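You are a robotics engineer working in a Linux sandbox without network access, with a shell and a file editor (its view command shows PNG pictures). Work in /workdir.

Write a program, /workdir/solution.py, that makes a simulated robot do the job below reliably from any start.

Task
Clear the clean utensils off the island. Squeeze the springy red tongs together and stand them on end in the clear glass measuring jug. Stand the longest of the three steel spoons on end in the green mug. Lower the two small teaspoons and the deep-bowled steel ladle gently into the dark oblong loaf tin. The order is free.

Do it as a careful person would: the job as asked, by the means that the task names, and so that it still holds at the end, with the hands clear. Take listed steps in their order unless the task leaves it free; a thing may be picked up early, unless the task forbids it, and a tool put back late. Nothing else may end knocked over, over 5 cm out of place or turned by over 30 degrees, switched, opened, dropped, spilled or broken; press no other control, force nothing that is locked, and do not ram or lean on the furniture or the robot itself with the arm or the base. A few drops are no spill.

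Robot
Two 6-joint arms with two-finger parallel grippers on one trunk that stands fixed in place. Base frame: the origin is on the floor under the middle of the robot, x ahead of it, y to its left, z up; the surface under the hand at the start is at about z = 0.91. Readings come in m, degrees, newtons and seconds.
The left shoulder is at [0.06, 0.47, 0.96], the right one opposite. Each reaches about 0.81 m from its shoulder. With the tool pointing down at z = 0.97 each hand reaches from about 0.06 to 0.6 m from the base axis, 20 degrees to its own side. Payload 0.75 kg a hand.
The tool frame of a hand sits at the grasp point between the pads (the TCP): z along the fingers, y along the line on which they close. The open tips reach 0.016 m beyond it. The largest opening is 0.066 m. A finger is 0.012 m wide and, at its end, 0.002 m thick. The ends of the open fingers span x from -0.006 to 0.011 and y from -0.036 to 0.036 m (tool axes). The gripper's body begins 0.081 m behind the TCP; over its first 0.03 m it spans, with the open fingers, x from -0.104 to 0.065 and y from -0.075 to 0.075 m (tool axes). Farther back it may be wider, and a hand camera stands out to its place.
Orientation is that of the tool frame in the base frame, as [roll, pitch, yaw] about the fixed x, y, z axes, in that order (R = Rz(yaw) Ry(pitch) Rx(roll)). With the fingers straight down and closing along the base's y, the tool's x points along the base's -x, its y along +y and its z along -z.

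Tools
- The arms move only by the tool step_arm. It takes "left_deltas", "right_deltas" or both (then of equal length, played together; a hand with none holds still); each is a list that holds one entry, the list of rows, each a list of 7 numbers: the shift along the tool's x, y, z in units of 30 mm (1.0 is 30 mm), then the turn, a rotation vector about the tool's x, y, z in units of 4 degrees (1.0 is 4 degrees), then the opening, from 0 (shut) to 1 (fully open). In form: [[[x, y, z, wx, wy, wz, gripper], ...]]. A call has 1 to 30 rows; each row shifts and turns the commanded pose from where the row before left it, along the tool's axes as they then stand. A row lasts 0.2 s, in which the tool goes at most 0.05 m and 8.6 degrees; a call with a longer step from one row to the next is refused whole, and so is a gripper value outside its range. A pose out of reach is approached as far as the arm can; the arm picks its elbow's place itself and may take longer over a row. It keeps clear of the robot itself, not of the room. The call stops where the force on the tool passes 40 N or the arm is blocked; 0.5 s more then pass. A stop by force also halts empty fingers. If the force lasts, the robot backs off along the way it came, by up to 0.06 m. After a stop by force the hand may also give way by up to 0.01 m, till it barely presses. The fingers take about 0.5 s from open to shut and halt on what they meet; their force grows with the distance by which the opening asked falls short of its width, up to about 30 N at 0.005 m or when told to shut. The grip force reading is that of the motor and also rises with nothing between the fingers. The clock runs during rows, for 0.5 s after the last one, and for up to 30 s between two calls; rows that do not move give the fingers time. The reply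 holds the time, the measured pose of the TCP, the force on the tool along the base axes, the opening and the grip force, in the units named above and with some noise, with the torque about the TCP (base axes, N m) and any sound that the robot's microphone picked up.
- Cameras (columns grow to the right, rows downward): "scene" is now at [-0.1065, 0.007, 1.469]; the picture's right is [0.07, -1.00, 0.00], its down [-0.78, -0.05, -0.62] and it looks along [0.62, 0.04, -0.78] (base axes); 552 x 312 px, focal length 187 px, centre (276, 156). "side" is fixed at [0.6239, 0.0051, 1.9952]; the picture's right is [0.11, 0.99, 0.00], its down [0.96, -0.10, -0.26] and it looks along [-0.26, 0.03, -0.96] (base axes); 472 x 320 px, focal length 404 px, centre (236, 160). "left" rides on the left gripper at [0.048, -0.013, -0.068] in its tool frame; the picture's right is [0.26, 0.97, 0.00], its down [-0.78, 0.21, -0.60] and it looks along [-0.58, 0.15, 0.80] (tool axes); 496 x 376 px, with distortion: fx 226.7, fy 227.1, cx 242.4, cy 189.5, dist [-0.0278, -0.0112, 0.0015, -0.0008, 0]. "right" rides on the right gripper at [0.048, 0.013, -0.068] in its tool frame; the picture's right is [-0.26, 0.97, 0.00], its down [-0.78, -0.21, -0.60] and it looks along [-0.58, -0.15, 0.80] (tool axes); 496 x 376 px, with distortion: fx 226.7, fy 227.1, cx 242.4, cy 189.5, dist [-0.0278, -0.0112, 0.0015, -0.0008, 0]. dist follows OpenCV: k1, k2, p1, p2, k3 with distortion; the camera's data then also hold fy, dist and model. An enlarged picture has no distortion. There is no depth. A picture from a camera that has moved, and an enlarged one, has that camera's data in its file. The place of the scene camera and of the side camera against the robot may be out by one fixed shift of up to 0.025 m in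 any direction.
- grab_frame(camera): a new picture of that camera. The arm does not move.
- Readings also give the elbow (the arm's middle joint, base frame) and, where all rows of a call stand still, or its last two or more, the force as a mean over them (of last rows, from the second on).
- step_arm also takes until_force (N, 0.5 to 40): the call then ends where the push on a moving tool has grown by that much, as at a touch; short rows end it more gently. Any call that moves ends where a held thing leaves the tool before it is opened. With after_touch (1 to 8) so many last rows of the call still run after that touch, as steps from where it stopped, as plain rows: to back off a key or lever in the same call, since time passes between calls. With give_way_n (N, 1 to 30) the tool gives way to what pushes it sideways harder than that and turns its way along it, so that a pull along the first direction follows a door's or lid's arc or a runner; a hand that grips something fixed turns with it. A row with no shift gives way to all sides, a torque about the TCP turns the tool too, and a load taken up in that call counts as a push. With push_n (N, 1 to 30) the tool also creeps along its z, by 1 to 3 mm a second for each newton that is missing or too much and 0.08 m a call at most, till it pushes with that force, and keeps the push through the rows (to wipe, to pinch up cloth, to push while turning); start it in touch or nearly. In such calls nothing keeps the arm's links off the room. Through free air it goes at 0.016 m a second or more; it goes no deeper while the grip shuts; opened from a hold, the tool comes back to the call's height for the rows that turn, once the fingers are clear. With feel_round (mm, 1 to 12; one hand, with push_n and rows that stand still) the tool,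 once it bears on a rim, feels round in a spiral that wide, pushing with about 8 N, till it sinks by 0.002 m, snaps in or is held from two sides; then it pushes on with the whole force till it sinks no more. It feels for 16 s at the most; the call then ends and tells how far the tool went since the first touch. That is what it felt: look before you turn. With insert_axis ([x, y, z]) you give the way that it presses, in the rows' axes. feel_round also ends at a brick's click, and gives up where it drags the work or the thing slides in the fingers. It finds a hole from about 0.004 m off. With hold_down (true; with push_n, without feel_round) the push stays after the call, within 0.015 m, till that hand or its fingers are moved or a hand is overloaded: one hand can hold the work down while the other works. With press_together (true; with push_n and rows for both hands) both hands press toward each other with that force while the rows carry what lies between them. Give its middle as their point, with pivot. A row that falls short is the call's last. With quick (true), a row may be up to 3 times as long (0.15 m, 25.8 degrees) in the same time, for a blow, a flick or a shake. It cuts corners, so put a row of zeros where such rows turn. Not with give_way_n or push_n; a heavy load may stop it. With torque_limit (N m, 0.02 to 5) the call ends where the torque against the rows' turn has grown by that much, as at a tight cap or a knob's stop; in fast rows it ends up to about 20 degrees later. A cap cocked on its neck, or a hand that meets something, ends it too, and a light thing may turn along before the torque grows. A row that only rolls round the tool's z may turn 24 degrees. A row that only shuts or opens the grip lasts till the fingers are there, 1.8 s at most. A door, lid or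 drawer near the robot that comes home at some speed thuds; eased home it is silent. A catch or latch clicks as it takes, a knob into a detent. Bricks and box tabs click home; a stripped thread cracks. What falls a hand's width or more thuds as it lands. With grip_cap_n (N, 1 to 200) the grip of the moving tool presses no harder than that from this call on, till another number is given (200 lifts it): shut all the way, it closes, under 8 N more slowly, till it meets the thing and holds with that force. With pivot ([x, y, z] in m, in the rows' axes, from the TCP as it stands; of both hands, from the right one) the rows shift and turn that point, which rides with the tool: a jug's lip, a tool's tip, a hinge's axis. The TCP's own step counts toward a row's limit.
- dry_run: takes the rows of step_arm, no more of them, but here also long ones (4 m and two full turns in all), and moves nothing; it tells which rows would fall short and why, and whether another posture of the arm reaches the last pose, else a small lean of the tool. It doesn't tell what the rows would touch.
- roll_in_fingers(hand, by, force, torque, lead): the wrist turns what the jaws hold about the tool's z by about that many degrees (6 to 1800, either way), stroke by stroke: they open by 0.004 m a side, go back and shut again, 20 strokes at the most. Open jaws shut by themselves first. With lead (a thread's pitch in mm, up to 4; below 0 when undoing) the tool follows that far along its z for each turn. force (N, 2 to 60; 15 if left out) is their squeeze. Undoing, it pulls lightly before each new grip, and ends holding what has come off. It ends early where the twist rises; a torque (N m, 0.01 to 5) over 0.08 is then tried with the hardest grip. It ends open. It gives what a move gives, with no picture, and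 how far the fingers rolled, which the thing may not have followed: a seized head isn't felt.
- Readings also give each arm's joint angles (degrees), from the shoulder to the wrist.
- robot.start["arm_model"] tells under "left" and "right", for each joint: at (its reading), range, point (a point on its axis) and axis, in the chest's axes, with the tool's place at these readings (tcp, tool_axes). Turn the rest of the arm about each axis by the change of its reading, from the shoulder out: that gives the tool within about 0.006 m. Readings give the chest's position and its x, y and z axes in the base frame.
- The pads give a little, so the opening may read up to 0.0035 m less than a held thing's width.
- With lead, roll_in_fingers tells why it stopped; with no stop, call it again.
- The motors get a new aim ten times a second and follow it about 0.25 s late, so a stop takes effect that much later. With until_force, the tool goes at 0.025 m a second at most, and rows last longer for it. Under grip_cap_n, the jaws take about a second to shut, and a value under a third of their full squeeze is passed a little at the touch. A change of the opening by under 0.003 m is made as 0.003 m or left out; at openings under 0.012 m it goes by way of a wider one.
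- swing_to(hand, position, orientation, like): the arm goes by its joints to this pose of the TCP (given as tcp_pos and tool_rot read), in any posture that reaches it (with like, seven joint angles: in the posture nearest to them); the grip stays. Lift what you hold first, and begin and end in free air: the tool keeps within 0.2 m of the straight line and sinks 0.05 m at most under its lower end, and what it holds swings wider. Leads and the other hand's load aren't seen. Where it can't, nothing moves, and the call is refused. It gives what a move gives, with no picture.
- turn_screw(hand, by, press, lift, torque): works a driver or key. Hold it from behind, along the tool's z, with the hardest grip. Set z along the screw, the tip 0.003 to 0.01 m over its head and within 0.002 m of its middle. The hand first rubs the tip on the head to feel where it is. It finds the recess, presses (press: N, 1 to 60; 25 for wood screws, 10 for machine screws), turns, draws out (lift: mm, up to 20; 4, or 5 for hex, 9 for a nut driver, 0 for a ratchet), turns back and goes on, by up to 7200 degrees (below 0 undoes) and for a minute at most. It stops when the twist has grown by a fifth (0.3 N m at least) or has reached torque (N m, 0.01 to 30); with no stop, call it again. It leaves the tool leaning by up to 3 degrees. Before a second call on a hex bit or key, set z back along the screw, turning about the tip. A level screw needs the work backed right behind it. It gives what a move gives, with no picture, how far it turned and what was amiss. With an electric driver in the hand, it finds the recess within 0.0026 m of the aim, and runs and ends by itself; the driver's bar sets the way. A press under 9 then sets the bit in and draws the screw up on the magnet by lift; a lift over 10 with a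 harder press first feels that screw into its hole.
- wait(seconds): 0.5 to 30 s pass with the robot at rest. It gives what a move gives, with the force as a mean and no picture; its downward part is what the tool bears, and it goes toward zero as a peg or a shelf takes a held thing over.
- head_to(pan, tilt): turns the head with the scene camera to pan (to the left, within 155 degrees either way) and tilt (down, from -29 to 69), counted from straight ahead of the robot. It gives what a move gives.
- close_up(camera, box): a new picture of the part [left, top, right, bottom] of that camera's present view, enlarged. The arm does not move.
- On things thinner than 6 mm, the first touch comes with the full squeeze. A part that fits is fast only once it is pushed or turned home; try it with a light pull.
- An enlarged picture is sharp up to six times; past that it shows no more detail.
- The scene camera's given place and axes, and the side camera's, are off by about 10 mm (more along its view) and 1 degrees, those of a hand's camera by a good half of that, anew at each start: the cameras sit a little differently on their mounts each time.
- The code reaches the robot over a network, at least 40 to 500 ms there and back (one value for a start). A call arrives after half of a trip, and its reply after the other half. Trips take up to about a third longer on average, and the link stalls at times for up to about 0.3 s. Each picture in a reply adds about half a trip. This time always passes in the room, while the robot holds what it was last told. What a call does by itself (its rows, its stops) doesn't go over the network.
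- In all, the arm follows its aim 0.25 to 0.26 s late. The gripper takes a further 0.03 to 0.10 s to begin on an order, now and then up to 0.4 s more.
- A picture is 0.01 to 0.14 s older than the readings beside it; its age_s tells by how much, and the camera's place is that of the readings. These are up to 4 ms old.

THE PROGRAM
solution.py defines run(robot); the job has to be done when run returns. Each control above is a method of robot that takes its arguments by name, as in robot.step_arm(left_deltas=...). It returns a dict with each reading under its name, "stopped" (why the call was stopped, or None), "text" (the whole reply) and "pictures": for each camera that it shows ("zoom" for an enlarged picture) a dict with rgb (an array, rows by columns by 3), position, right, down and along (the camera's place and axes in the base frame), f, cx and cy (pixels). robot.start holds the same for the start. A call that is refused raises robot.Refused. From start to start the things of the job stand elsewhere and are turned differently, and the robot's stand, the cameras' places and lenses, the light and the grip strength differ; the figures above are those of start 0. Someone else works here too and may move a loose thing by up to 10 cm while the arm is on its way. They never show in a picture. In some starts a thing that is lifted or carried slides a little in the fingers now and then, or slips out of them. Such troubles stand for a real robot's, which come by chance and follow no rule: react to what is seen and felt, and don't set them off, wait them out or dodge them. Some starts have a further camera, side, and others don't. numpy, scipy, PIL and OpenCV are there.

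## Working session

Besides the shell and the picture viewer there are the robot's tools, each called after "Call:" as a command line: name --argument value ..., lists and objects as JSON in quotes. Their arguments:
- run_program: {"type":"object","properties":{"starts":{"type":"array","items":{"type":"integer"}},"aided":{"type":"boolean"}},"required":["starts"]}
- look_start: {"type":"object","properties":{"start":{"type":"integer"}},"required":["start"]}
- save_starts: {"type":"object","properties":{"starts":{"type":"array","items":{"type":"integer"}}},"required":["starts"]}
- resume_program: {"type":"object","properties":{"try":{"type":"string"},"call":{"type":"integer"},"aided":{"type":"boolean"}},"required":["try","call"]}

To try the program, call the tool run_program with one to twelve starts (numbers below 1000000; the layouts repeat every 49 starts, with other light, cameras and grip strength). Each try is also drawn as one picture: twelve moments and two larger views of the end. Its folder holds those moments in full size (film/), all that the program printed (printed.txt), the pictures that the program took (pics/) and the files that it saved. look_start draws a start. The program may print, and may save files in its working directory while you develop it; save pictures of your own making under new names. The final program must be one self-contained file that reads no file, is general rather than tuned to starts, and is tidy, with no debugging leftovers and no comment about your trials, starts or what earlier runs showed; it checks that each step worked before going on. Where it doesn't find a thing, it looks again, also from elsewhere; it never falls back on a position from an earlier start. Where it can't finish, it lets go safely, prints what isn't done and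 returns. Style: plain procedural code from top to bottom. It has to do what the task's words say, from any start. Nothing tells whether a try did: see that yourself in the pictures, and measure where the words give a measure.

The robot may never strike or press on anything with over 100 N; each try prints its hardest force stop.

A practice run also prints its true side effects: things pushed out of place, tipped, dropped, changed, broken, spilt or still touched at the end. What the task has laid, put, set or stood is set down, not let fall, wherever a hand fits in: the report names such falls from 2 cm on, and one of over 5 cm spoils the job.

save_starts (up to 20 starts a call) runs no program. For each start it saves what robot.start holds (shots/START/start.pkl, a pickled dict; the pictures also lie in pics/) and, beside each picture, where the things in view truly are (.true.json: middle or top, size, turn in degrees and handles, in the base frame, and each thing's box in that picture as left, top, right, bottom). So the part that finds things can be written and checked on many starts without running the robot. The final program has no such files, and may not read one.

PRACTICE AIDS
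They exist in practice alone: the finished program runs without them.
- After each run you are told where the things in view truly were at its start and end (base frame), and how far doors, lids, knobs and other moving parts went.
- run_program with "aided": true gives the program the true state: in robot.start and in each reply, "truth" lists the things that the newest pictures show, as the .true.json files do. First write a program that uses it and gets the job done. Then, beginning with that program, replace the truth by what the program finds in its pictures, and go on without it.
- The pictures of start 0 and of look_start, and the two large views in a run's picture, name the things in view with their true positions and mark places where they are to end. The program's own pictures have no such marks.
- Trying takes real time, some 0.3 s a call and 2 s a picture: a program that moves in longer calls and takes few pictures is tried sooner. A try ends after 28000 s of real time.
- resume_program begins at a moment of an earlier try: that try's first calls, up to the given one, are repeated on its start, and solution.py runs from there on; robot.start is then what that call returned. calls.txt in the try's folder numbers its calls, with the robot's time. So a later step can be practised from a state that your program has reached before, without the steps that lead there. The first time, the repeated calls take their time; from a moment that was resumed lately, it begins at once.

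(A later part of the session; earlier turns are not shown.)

View /workdir/dev/m.png

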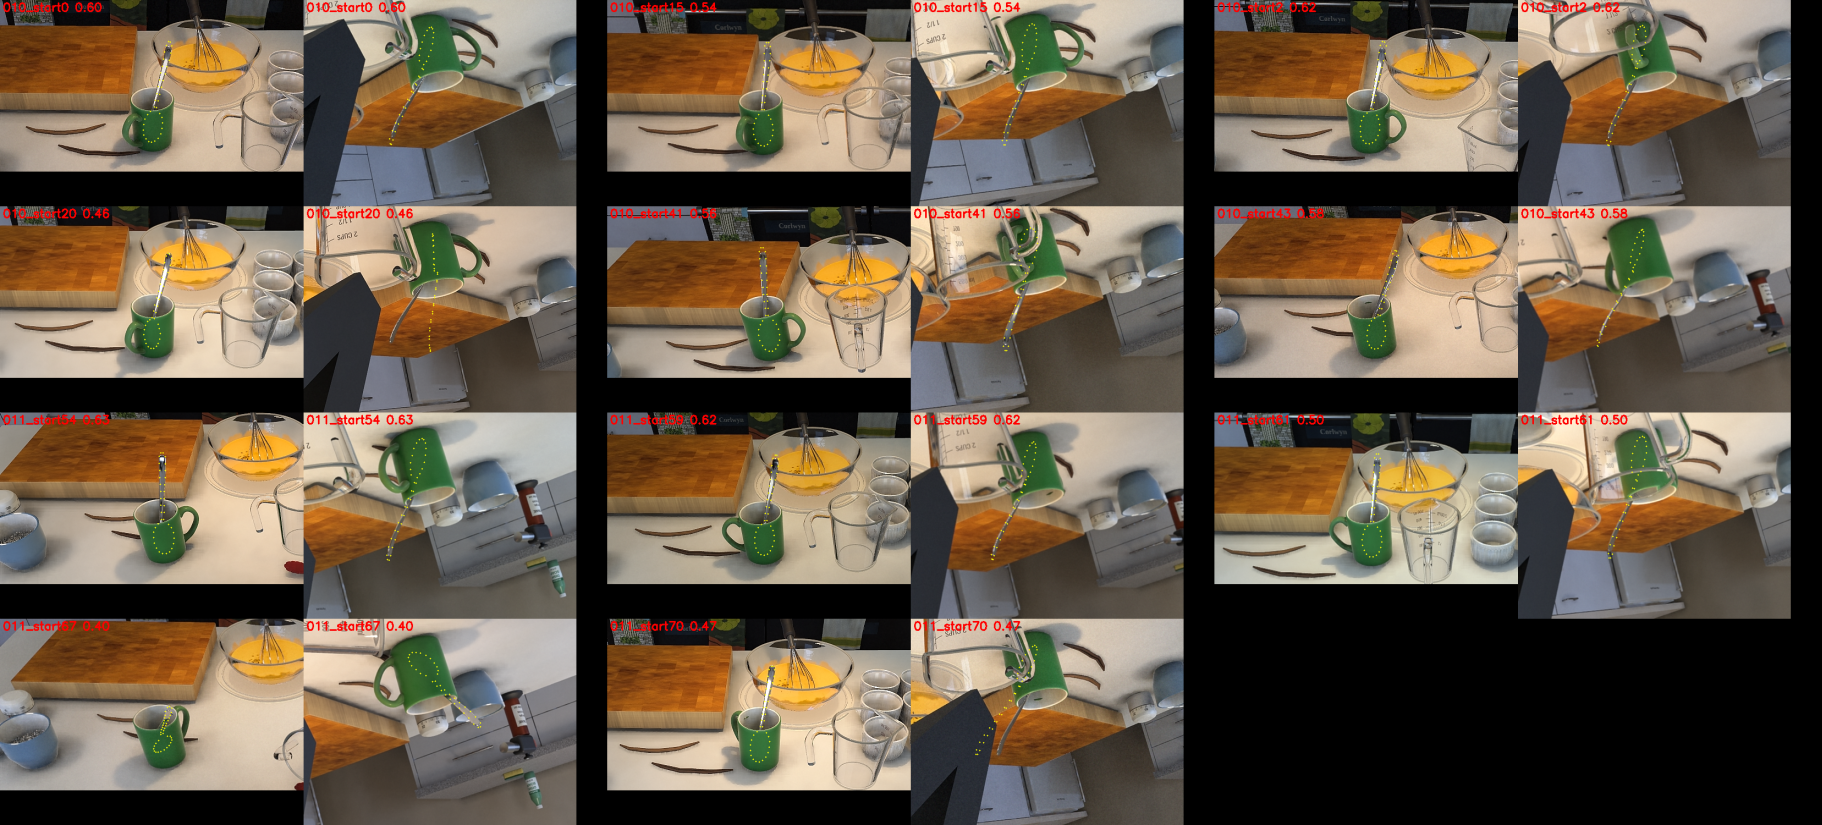

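```bash
cd /workdir && ls && wc -l src/*.py && cat dev/build.sh && cat src/p1.py src/p2.py
```

```text
dev
old
pics
runs
shots
solution.py
src
start0
  137 src/p1.py
  362 src/p2.py
   54 src/p3.py
  123 src/p4.py
  261 src/p5.py
  193 src/p6.py
  305 src/p7.py
 1435 total
#!/bin/bash
cd /workdir
if [ "$1" = final ]; then cat src/p[1-9].py | grep -v '#DEV' > solution.py; else cat src/p[1-9].py dev/wrap.py > solution.py; fi
python -m py_compile solution.py && wc -l solution.py; rm -rf __pycache__
"""Clear the utensils off the island: teaspoons and ladle into the loaf tin, the long spoon
into the mug, the tongs into the measuring jug.

The things are found by fitting outline models to the head camera's pictures. Each arm is then
calibrated against that map with its own camera. Every utensil is looked at again before it is
gripped, measured in the hand before it goes in, set down by touch and checked afterwards.
Lengths are in metres, angles in radians, poses are 4 x 4 matrices (often stacks of them).
"""
from itertools import product
from types import SimpleNamespace

import cv2
import numpy as np
from numpy import degrees, pi, radians
from numpy.linalg import inv, norm
from scipy.optimize import least_squares
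from scipy.spatial import cKDTree
from scipy.spatial.transform import Rotation

TABLE = 0.91
RANDOM = np.random.default_rng(0)


class Trouble(Exception):
    """A step did not work out; the message says which."""


# ---------------------------------------------------------------- geometry

def pose(x=0.0, y=0.0, z=0.0, roll=0.0, pitch=0.0, yaw=0.0):
    """The pose with this position and these turns about x, y and z; arrays give a stack."""
    values = np.stack(np.broadcast_arrays(x, y, z, roll, pitch, yaw), -1).astype(float)
    flat = values.reshape(-1, 6)
    result = np.tile(np.eye(4), (len(flat), 1, 1))
    result[:, :3, :3] = Rotation.from_euler("xyz", flat[:, 3:]).as_matrix()
    result[:, :3, 3] = flat[:, :3]
    return result.reshape(values.shape[:-1] + (4, 4))


def place_of(frame):
    return frame[..., :3, 3]


def lifted(frame, height):
    return pose(z=height) @ frame


def carried(frame, points):
    """Points given in a frame (or in each of a stack), in the frame's parent."""
    return np.asarray(points) @ np.swapaxes(frame[..., :3, :3], -1, -2) + frame[..., None, :3, 3]


def step_between(start, end):
    """Shift and rotation vector from one pose to another, in the first one's axes."""
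    change = inv(start) @ end
    return place_of(change), Rotation.from_matrix(change[..., :3, :3]).as_rotvec()


def over(value, limit):
    return np.maximum(value - limit, 0)


def between(knots, places):
    return np.stack([np.interp(places, np.arange(len(knots)), column) for column in knots.T], -1)


def altered(record, **changes):
    return SimpleNamespace(**{**vars(record), **changes})


def search(rate, start, spread, levels, count=200):
    """Evolve parameter rows towards the highest rate(rows, level); gives the best and its rate."""
    best = np.atleast_2d(start).astype(float)
    for done, level in enumerate(levels):
        first, second, third = best[RANDOM.integers(len(best), size=(3, count))]
        noise = RANDOM.normal(size=first.shape) * spread * 0.03 ** (done / (len(levels) - 1))
        rows = np.vstack([best, first + (second - third) * RANDOM.uniform(0, 0.7, (count, 1)) + noise])
        rates = rate(rows, level)
        best = rows[np.argsort(-rates)[:max(12, count // 40)]]
    return best[0], rates.max()


# ---------------------------------------------------------------- the arms' kinematics

SIDE = {"left": 1, "right": -1}
JOINT_SIGNS = {"left": np.array([-1, 1, 1, -1, 1, -1]), "right": np.ones(6)}
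JOINT_ZEROS = radians([0, 11.31, -11.31, 0, 0, 0])
JOINT_LOW = radians([-100, -60, 15, -150, 14, -167])
JOINT_HIGH = radians([100, 79, 160, 150, 120, 167])
UPPER_ARM, FOREARM, HAND = 0.30594, 0.3, 0.2


def shoulder(arm):
    return np.array([0.06, 0.47 * SIDE[arm.name], 0.96])


def within_range(joints):
    """Plans keep to JOINT_LOW and JOINT_HIGH; corrections on the way may go a little further."""
    return np.clip(joints, JOINT_LOW - radians(6), JOINT_HIGH + radians(6))


def chain(arm, joints):
    """Poses of elbow, wrist and tool for these joint angles, on an ideal arm."""
    swing, lift, bend, twist, flex, spin = np.moveaxis(joints, -1, 0)
    elbow = pose(*shoulder(arm), pitch=lift, yaw=swing) @ pose(z=UPPER_ARM)
    wrist = elbow @ pose(pitch=bend) @ pose(z=FOREARM)
    return elbow, wrist, wrist @ pose(pitch=flex, yaw=twist) @ pose(z=HAND, yaw=spin)


def tool_pose(arm, joints=None):
    """Where the calibrated arm's tool is in the map at these joint readings (or at present)."""
    return arm.base @ chain(arm, (arm.joints if joints is None else joints) + arm.offsets)[2]


def joints_for(arm, tool):
    """Joint readings for a tool pose. Far out the tool leans about its TCP to keep the elbow bent."""
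    tool = inv(arm.base) @ tool
    point = place_of(tool) - shoulder(arm)
    distance = norm(point, axis=-1, keepdims=True)
    reach = np.clip(distance - 0.162, 0.58, 0.598)
    allowed = np.arccos(np.clip((distance ** 2 + HAND ** 2 - reach ** 2) / (2 * distance * HAND), -1, 1))
    angle = np.arccos(np.clip((tool[..., :3, 2] * point).sum(-1, keepdims=True) / distance, -1, 1))
    axis = np.cross(tool[..., :3, 2], point)
    lean = axis / (norm(axis, axis=-1, keepdims=True) + 1e-9) * over(angle, allowed)
    axes = Rotation.from_rotvec(lean.reshape(-1, 3)).as_matrix().reshape(lean.shape + (3,)) @ tool[..., :3, :3]
    x, y, z = np.moveaxis(point - HAND * axes[..., 2], -1, 0)
    span = np.minimum(x * x + y * y + z * z, reach[..., 0] ** 2)
    bend = np.arccos(np.clip((span - UPPER_ARM ** 2 - FOREARM ** 2) / (2 * UPPER_ARM * FOREARM), -1, 1))
    swing = np.arctan2(y, x)
    lift = np.arctan2(np.hypot(x, y), z) - np.arctan2(FOREARM * np.sin(bend), UPPER_ARM + FOREARM * np.cos(bend))
    rest = np.swapaxes(pose(pitch=lift + bend, yaw=swing)[..., :3, :3], -1, -2) @ axes
    twist = np.arctan2(rest[..., 1, 2], rest[..., 0, 2])
    flex = np.arccos(np.clip(rest[..., 2, 2], -1, 1))
    spin = np.arctan2(rest[..., 2, 1], -rest[..., 2, 0])
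    return (np.stack([swing, lift, bend, twist, flex, spin], -1) - arm.offsets + pi) % (2 * pi) - pi


# ---------------------------------------------------------------- models of the things
# A model has a row for each point: position, tangent, cue and weight (below 0: the cue should be
# absent). The origin is on the table under the thing's middle; x points to the bowl or the tips.

EDGE, BUSY, SHARP, RED, GREEN, DARK = -1, 8, 9, 10, 11, 12
FULL_CUE = 200


def part(points, cue, weight):
    points = np.asarray(points, float)
    tangents = np.gradient(points, axis=0) if len(points) > 1 else np.ones((1, 3))
    return np.c_[points, tangents, np.full(len(points), cue), np.full(len(points), weight / len(points))]


def line(x, y, z):
    return np.stack(np.broadcast_arrays(x, y, z), -1).astype(float)


def arc(long, wide, z, count, half_angle=None, x=0.0):
    half = radians(half_angle or 180 - 180 / count)
    angles = np.linspace(-half, half, count)
    return line(x + long * np.cos(angles), wide * np.sin(angles), z)


def rolled(roll, height, slope):
    """A turn about a line that rises along x."""
    axis = pose(z=height, pitch=-slope)
    return axis @ pose(roll=roll) @ inv(axis)


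def strip(middle, half, roll, weight):
    """A flat handle: two edges with a clear table beside them."""
    return [piece for side in (-1, 1) for piece in (
        part(middle + side * line(0, half * np.cos(roll), half * np.sin(roll)), EDGE, weight / 2),
        part(middle + side * line(0, half + 0.01, 0), SHARP, -weight / 2))]


def spoon_model(size, roll):
    def placed(points):
        return size * carried(rolled(roll, 0.0085, 0.07), points)

    x = np.linspace(-0.088, 0.027, 10)
    half = np.interp(x, [-0.07, -0.026, 0.027], [0.0057, 0.0036, 0.0023])
    z = np.interp(x, [-0.07, -0.026, 0, 0.027], [0.0018, 0.0095, 0.0142, 0.0177])
    return np.vstack(strip(placed(line(x, 0, z)), half * size, roll, 0.42) + [
        part(placed(line(-0.0945, [-0.002, 0.002], 0.003)), EDGE, 0.1),
        part(placed(line([-0.106, -0.114], 0, 0.003)), SHARP, -0.15),
        part(placed(arc(0.031, 0.0195, 0.013, 16, 150, 0.0635)), EDGE, 0.48),
        part(placed(arc(0.043, 0.033, 0.011, 10, 140, 0.0635)), SHARP, -0.2)])


def ladle_model(roll):
    """The ladle lies on its hook and on the edge of its bowl, and can roll about the two."""
    turn = lifted(rolled(roll, 0.025, 0.1), -0.005 * abs(np.sin(roll)))
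    x = np.linspace(-0.08, 0.05, 12)
    half = np.interp(x, [-0.08, -0.03, 0.02], [0.0081, 0.0055, 0.0046])
    z = np.interp(x, [-0.08, -0.02, 0.02, 0.05], [0.031, 0.0147, 0.0048, 0.0012])
    return np.vstack(strip(carried(turn, line(x, 0, z)), half, roll, 0.42) + [
        part(carried(turn @ pose(-0.087, 0, 0.0165, roll=pi / 2), arc(0.0125, 0.0125, 0, 10)), BUSY, 0.14),
        part(line(-0.116, [-0.01, 0.01], 0.018), SHARP, -0.1),
        part(carried(turn @ pose(0.07, 0, 0.032, pitch=radians(-71)), arc(0.028, 0.028, 0, 14, 150)), EDGE, 0.36),
        part(carried(turn, line(0.085, [0, 0.012, -0.012, 0], [0.03, 0.035, 0.035, 0.045])), BUSY, 0.08),
        part(arc(0.05, 0.05, 0.025, 7, 90, 0.075), SHARP, -0.2)])


def tongs_model(gape):
    """Red grips and tips with bare steel between them; gape is half the distance of the tips."""
    pieces = [part([[-0.125, 0, 0.028], [-0.14, 0, 0.015]], RED, 0.08)]
    for side in (-1, 1):
        for x, beside, weight in ((np.linspace(-0.099, 0.037, 16), 0, 0.27), (np.linspace(0.09, 0.135, 8), 0, 0.19),
                                  (np.array([0.044, 0.046, 0.081, 0.083, 0.142, 0.146]), 0, -0.14),
                                  (np.linspace(-0.1, 0.13, 6), 0.028, -0.1)):
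            y = side * (np.interp(x, [-0.127, 0.142], [0.0065, gape]) + beside)
            across, up = np.resize([[-2, -7], [2, 7], [2, -7], [-2, 7]], (len(x), 2)).T / 1000
            pieces.append(part(line(x, y + across, 0.015 + up), RED, weight))
    return np.vstack(pieces)


def oblong(long, wide, z, count):
    along = np.linspace(-0.85, 0.85, count)
    return [edge for side in (-1, 1) for edge in (line(long * along, side * wide, z),
                                                  line(side * long, wide * along, z))]


def tin_model():
    return np.vstack([part(edge, cue, weight)
                      for grow, cue, weight in ((0, EDGE, 0.15), (-0.006, DARK, 0.1), (0.007, DARK, -0.08))
                      for edge in oblong(0.125 + grow, 0.065 + grow, 0.07, 6)])


def flanks(foot, top, low, high, weight):
    """The outline of something round, whose model is always turned to face the camera."""
    return [part(line(0, side * np.linspace(foot, top, 6), np.linspace(low, high, 6)), EDGE, weight / 2)
            for side in (-1, 1)]


def mug_model():
    return np.vstack(flanks(0.0378, 0.039, 0.012, 0.085, 0.16) + [
        part(arc(0.038, 0.038, 0.0955, 16), EDGE, 0.3),
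        part(arc(0.036, 0.036, 0.001, 7, 70), EDGE, 0.12),
        part(np.vstack([arc(0.039, 0.039, z, 5, 55) for z in (0.012, 0.05, 0.086)]), GREEN, 0.42),
        part(np.vstack([arc(0.02, 0.02, 0.095, 5), arc(0.05, 0.05, 0, 5, 70)]), GREEN, -0.3)])


def jug_model():
    return np.vstack(flanks(0.0405, 0.0525, 0.012, 0.105, 0.26) + [
        part(arc(0.054, 0.054, 0.119, 24), EDGE, 0.38),
        part(arc(0.0385, 0.0385, 0.002, 20), EDGE, 0.36),
        part(np.vstack([arc(0.02, 0.02, 0.007, 6), arc(0.053, 0.053, 0, 6, 70)]), BUSY, -0.3)])


# The rolls about its length at which a thing can lie, and a model for each roll that it can have.
SIDEWAYS = (-1.45, 1.45)
LYING = {"ladle": (0, -0.7, 0.7) + SIDEWAYS, "spoon": (0, pi), "teaspoon": (0, pi)}
MODELS = {"tin": {0: tin_model()}, "mug": {0: mug_model()}, "jug": {0: jug_model()}, "tongs": {0: tongs_model(0.0345)},
          "ladle": {roll: ladle_model(roll) for roll in LYING["ladle"]},
          "spoon": {roll: spoon_model(1, roll) for roll in LYING["spoon"] + SIDEWAYS},
          "teaspoon": {roll: spoon_model(0.74, roll) for roll in LYING["teaspoon"] + SIDEWAYS}}
HANDLES = {"mug": carried(pose(z=0.047, roll=pi / 2), arc(0.032, 0.029, 0, 12, 80, 0.04)),
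           "jug": between(np.array([[0.052, 0, 0.104], [0.094, 0, 0.102], [0.09, 0, 0.032]]), np.linspace(0, 2, 13))}
SPOUT = between(np.array([[-0.047, -0.028, 0.118], [-0.069, 0, 0.114], [-0.047, 0.028, 0.118]]), np.linspace(0, 2, 10))
# The clear handle shows best at its root and its end; across from it the spout breaks the rim's circle.
HANDLE_MARKS = {"mug": part(HANDLES["mug"], GREEN, 1), "jug": np.vstack([
    part(line(np.linspace(0.056, 0.075, 6), 0, 0.095), EDGE, 1), part(arc(0.004, 0.004, 0.032, 6, x=0.085), BUSY, 1),
    part(SPOUT, EDGE, 1), part(arc(-0.054, 0.054, 0.119, 5, 14), EDGE, -1)])}
ROUND = ("mug", "jug")
VESSELS = ("tin",) + ROUND
STEEL = ("ladle", "spoon", "teaspoon")


def new_thing(kind, frame, roll=0):
    return SimpleNamespace(kind=kind, pose=frame, roll=roll, placed=False, score=0.0, votes=0.0)


def model_of(thing):
    return MODELS[thing.kind][thing.roll]


def body_points(model):
    return model[model[:, 7] > 0, :3]


def handle_line(kind, roll, leg=0):
    """Where the bent handle of a rolled thing, or one leg of the tongs, runs in the thing's own frame."""
    bend = np.sin(roll) * (1 if kind == "ladle" else -0.32)
    return pose(y=0.016 * bend + 0.0197 * leg, yaw=0.34 * bend + 0.104 * leg)


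def handle_of(thing, leg=0):
    return thing.pose @ handle_line(thing.kind, thing.roll, leg)


# ---------------------------------------------------------------- pictures

def given_camera(picture):
    frame = np.eye(4)
    axes = np.array([picture["right"], picture["down"], picture["along"]], float).T
    frame[:3, :3] = Rotation.from_matrix(axes).as_matrix()
    frame[:3, 3] = picture["position"]
    return frame


def cue_maps(rgb):
    """How strongly each pixel shows: edges in eight directions, any edge, sharp edges, red, green, dark."""
    smooth = cv2.GaussianBlur(rgb.astype(np.float32), (0, 0), 0.9)
    grey = smooth.mean(2)
    light = 8 * (cv2.dilate(grey, np.ones((7, 7))) + 12)
    across, down = cv2.Sobel(grey, cv2.CV_32F, 1, 0) / light, cv2.Sobel(grey, cv2.CV_32F, 0, 1) / light
    slope, direction = np.hypot(across, down), np.arctan2(down, across) + pi / 2
    busy = 1.2 * over(slope, 0.008) / (over(slope, 0.008) + 0.025)
    ridge = busy * (slope / (cv2.dilate(slope, np.ones((3, 3))) + 1e-6)) ** 1.5
    edges = [ridge * np.square(np.square(np.cos(direction - k * pi / 8))) for k in range(8)]
    red, green, blue = np.moveaxis(smooth, 2, 0)
    others = [(busy - 0.5) / 0.45,
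              ((red - np.maximum(green, blue)) / (red + 10) - 0.25) / 0.2 * ((green - blue) / (red + 10) < 0.15),
              ((green - np.maximum(red, blue)) / (green + 10) - 0.1) / 0.15,
              (0.55 - grey / np.percentile(grey, 85)) / 0.15]
    return np.array([np.rint(FULL_CUE * cue) for cue in edges + [busy] + list(np.clip(others, 0, 1))], np.uint8)


def make_view(picture, camera):
    """A picture without distortion, with its camera's pose in the map and the pixels that count."""
    rgb, focal = picture["rgb"], picture["f"]
    if picture.get("dist") is not None:
        lens = np.array([[focal, 0, picture["cx"] - 0.5], [0, picture["fy"], picture["cy"] - 0.5], [0, 0, 1]])
        plain = lens.copy()
        plain[1, 1] = focal
        rgb = cv2.undistort(rgb, lens, np.array(picture["dist"], float), None, plain)
    seen = np.zeros(rgb.shape[:2], np.float32)
    seen[3:-3, 3:-3] = 1
    return SimpleNamespace(rgb=rgb, camera=camera, focal=focal, centre=np.array([picture["cx"], picture["cy"]]),
                           seen=seen, cues=cue_maps(rgb), widened={})


def only_new(view, earlier):
    """The view without the cues of what an earlier picture from the same place already showed."""
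    now, then = (cv2.GaussianBlur(each.rgb.astype(np.float32), (0, 0), 1.0) + 10 for each in (view, earlier))
    size = now.shape[1::-1]
    drift = cv2.phaseCorrelate(then.mean(2), now.mean(2), cv2.createHanningWindow(size, cv2.CV_32F))[0]
    then = cv2.warpAffine(then, np.c_[np.eye(2), drift], size, borderMode=cv2.BORDER_REPLICATE)
    then *= np.median(now / then, (0, 1))
    excess = np.maximum(now - cv2.dilate(then, None), cv2.erode(then, None) - now).max(2)
    change = np.clip(10 * excess / (np.maximum(now, then).max(2) + 20) - 0.5, 0, 1)
    return altered(view, cues=np.rint(view.cues * cv2.dilate(change, None)).astype(np.uint8), widened={})


def pixels_of(view, points):
    local = carried(inv(view.camera), points)
    return np.clip(view.centre + view.focal * local[..., :2] / np.maximum(local[..., 2:], 1e-3), -5000, 5000)


def widened(view, radius):
    """The cue maps, spread so that a model some pixels off still meets them."""
    if radius not in view.widened:
        disc = cv2.getStructuringElement(cv2.MORPH_ELLIPSE, (2 * radius + 1,) * 2)
        view.widened[radius] = np.array([
            cv2.GaussianBlur(cue if index in (BUSY, SHARP) else cv2.dilate(cue, disc), (0, 0), 0.6 + 0.5 * radius)
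            for index, cue in enumerate(view.cues)])
    return view.widened[radius]


def match(view, model, poses, radius=0, unseen=0.25):
    """How well the model fits at each pose (1 at best), and how much of it is in sight."""
    if poses.ndim == 3 and len(poses) > 500:
        return np.hstack([match(view, model, poses[first:first + 500], radius, unseen)
                          for first in range(0, len(poses), 500)])
    frames = (inv(view.camera) @ poses).astype(np.float32)
    model = model.astype(np.float32)
    points = carried(frames, model[:, :3])
    tangents = model[:, 3:6] @ np.swapaxes(frames[..., :3, :3], -1, -2)
    depth = np.maximum(points[..., 2], 1e-3)
    x, y = points[..., 0] / depth, points[..., 1] / depth
    direction = np.arctan2(tangents[..., 1] - y * tangents[..., 2], tangents[..., 0] - x * tangents[..., 2])
    cue = np.where(model[:, 6] == EDGE, np.rint(direction * (8 / pi)).astype(int) & 7, model[:, 6].astype(int))
    column = np.clip(x * view.focal + view.centre[0], 0, view.seen.shape[1] - 1).astype(int)
    row = np.clip(y * view.focal + view.centre[1], 0, view.seen.shape[0] - 1).astype(int)
    seen, wanted = view.seen[row, column], np.maximum(model[:, 7], 0)
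    score = (widened(view, radius)[cue, row, column] * seen) @ model[:, 7] / FULL_CUE
    return score + unseen * (1 - seen) @ wanted, seen @ wanted


def facing(view, kind, frame):
    """The pose at which a thing's model is seen: round vessels are turned to the camera."""
    if kind not in ROUND:
        return frame
    x, y, z = np.moveaxis(place_of(frame), -1, 0)
    return pose(x, y, z, yaw=np.arctan2(view.camera[1, 3] - y, view.camera[0, 3] - x))


def outline(view, thing):
    points = body_points(model_of(thing))
    if thing.kind == "tin":
        points = np.vstack([points] + oblong(0.125, 0.065, 0.07, 2) + oblong(0.112, 0.05, 0, 2))
    return carried(facing(view, thing.kind, thing.pose), points)


def patch(view, points):
    """The convex patch of the picture that these points cover."""
    return cv2.fillConvexPoly(np.zeros_like(view.seen), cv2.convexHull(pixels_of(view, points).astype(np.int32)), 1)


def without(view, *clouds):
    """The view with the patches of these point clouds left out of all fits."""
    covered = np.max([np.zeros_like(view.seen)] + [patch(view, points) for points in clouds], 0)
    return altered(view, seen=view.seen * (1 - cv2.dilate(covered, np.ones((5, 5)))))


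def without_things(view, things):
    clouds = [outline(view, thing) for thing in things if thing.kind in VESSELS]
    for thing in things:
        if thing.kind not in VESSELS:
            x = np.tile(body_points(model_of(thing))[:, 0], 2)
            points = np.vstack([outline(view, thing) + [0, 0, z] for z in (-0.005, 0.005)])
            clouds += [points[(x >= start) & (x <= start + 0.055)] for start in np.sort(x)[::8]]
    return without(view, *clouds)


def fit_lying(view, guess, spread, rise=0.0, least=0.8, keep_roll=False):
    """The thing near this guess that fits the view best; with rise its height is free too.
    Its score is the match of what is in sight, of which at least the given share counts."""
    reach = view.focal * spread / norm(place_of(guess.pose) - place_of(view.camera))
    levels = [min(radius, int(reach * 0.7) + 1) for radius in (6, 6, 3, 3, 1, 1, 1, 1, 0, 0)]
    rolls, fits = LYING.get(guess.kind, [0]), []
    for roll in [guess.roll] if keep_roll and guess.roll in rolls else rolls:
        model, start = MODELS[guess.kind][roll], handle_of(guess) @ inv(handle_line(guess.kind, roll))
        ray = place_of(inv(start) @ view.camera)

        def poses(rows):
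            x, y, yaw, z = np.moveaxis(rows, -1, 0)
            return start @ pose(x + z * ray[0] / ray[2], y + z * ray[1] / ray[2], z, yaw=yaw)

        def rate(rows, radius):
            return match(view, model, facing(view, guess.kind, poses(rows)), radius)[0]

        wider = spread + 0.004 * (roll != guess.roll)
        best = search(rate, np.zeros(4), [wider, wider, wider * 9, rise], levels, 300)[0]
        fits.append((rate(best, 1) - 0.05 * (roll != 0), new_thing(guess.kind, poses(best), roll)))
    fit = max(fits, key=lambda entry: entry[0])[1]
    score, in_sight = match(view, model_of(fit), facing(view, fit.kind, fit.pose), 1, 0)
    return altered(fit, score=score / max(in_sight, least))


def identify(view, guess, keep_roll):
    """Fit a thing that isn't mapped yet. To pass for steel it also needs the end of a handle,
    a bowl that glints, and table of one colour all round."""
    fit = fit_lying(view, guess, 0.004, keep_roll=keep_roll)
    if fit.kind not in STEEL:
        return fit
    model = model_of(fit)
    points = body_points(model)
    end = match(view, part(points[points[:, 0] < 0.8 * points[:, 0].min()], BUSY, 1), fit.pose, 0, 0.6)[0]
    bowl = patch(view, carried(fit.pose, points[points[:, 0] > 0.55 * points[:, 0].max()]))
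    grey, glint = view.rgb.min(2), 0.7
    if (bowl * view.seen).sum() > 0.6 * bowl.sum() + 10:
        table = np.percentile(grey[cv2.dilate(bowl, np.ones((25, 25))) > bowl], 80) + 1
        dull, bright = np.percentile(grey[bowl * view.seen > 0], [10, 99]) / table
        glint = np.clip(min(bright - 1, 0.75 - dull) / 0.25, 0, 1)
    pixels = pixels_of(view, carried(fit.pose, model[model[:, 7] < 0, :3]))
    columns, rows = np.clip(pixels, 0, np.array(grey.shape[::-1]) - 1).astype(int).T
    red, _, blue = cv2.blur(view.rgb, (5, 5))[rows, columns][view.seen[rows, columns] > 0].T + 5.0
    tints = np.ptp(np.percentile(np.log(red / blue), [20, 80])) if len(red) else 0
    fit.score *= min(0.3 + end / 0.7, 1) * (0.6 + 0.4 * glint) * np.clip(1.3 - 1.5 * tints, 0.6, 1)
    return altered(fit, score=fit.score - 0.04 * (fit.roll != 0))


def wrong_size(view, fit):
    """Whether a spoon of the other size, with its bowl in the same place, fits better."""
    if fit.kind not in ("spoon", "teaspoon"):
        return False
    kind, offset = ("teaspoon", 0.0165) if fit.kind == "spoon" else ("spoon", -0.0165)
    return identify(view, new_thing(kind, fit.pose @ pose(offset), fit.roll), True).score > fit.score


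def candidates(view, kind, count, keep_roll=True):
    """The likeliest things of a kind anywhere within reach in this view."""
    step = 0.005 if kind != "tin" else 0.01
    x, y = np.mgrid[0.15:0.8:step, -0.65:0.65:step].reshape(2, -1)
    point, cue = {"tin": ([0, 0, 0.07], DARK), "mug": ([0, 0, 0.03], GREEN), "tongs": ([0, 0, 0.015], RED),
                  "jug": ([0, 0.054, 0.118], BUSY)}.get(kind, ([0, 0, 0.01], BUSY))
    likely = match(view, part([point], cue, 1), pose(x, y, TABLE), 6 if kind == "tongs" else 1, 0)[0]
    spots = np.c_[x, y][likely > (0.03 if kind == "jug" else 0.3)]
    if not len(spots):
        return []
    yaws = np.arange(0, {"tin": pi, "mug": 0.01, "jug": 0.01}.get(kind, 2 * pi), radians(6))
    upright = facing(view, kind, pose(*spots.T, TABLE))
    scores = np.array([match(view, MODELS[kind][0], upright @ pose(yaw=yaw), 2)[0] for yaw in yaws])
    found = []
    for _ in range(count):
        turn, spot = np.unravel_index(scores.argmax(), scores.shape)
        found.append(identify(view, new_thing(kind, upright[spot] @ pose(yaw=yaws[turn])), keep_roll))
        scores[np.ix_(np.cos(yaws - yaws[turn]) > 0.8, norm(spots - spots[spot], axis=1) < 0.03)] = -9
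    return found


def turn_to_handle(view, vessel):
    """Turn a round vessel's pose so that its x axis points to the handle, by all views of it so far."""
    frames = pose(*place_of(vessel.pose), yaw=np.arange(0, 2 * pi, 0.05))
    view = without_things(view, [vessel]) if vessel.kind == "mug" else view
    vessel.votes += match(view, HANDLE_MARKS[vessel.kind], frames, 1)[0]
    vessel.pose = frames[vessel.votes.argmax()]
```

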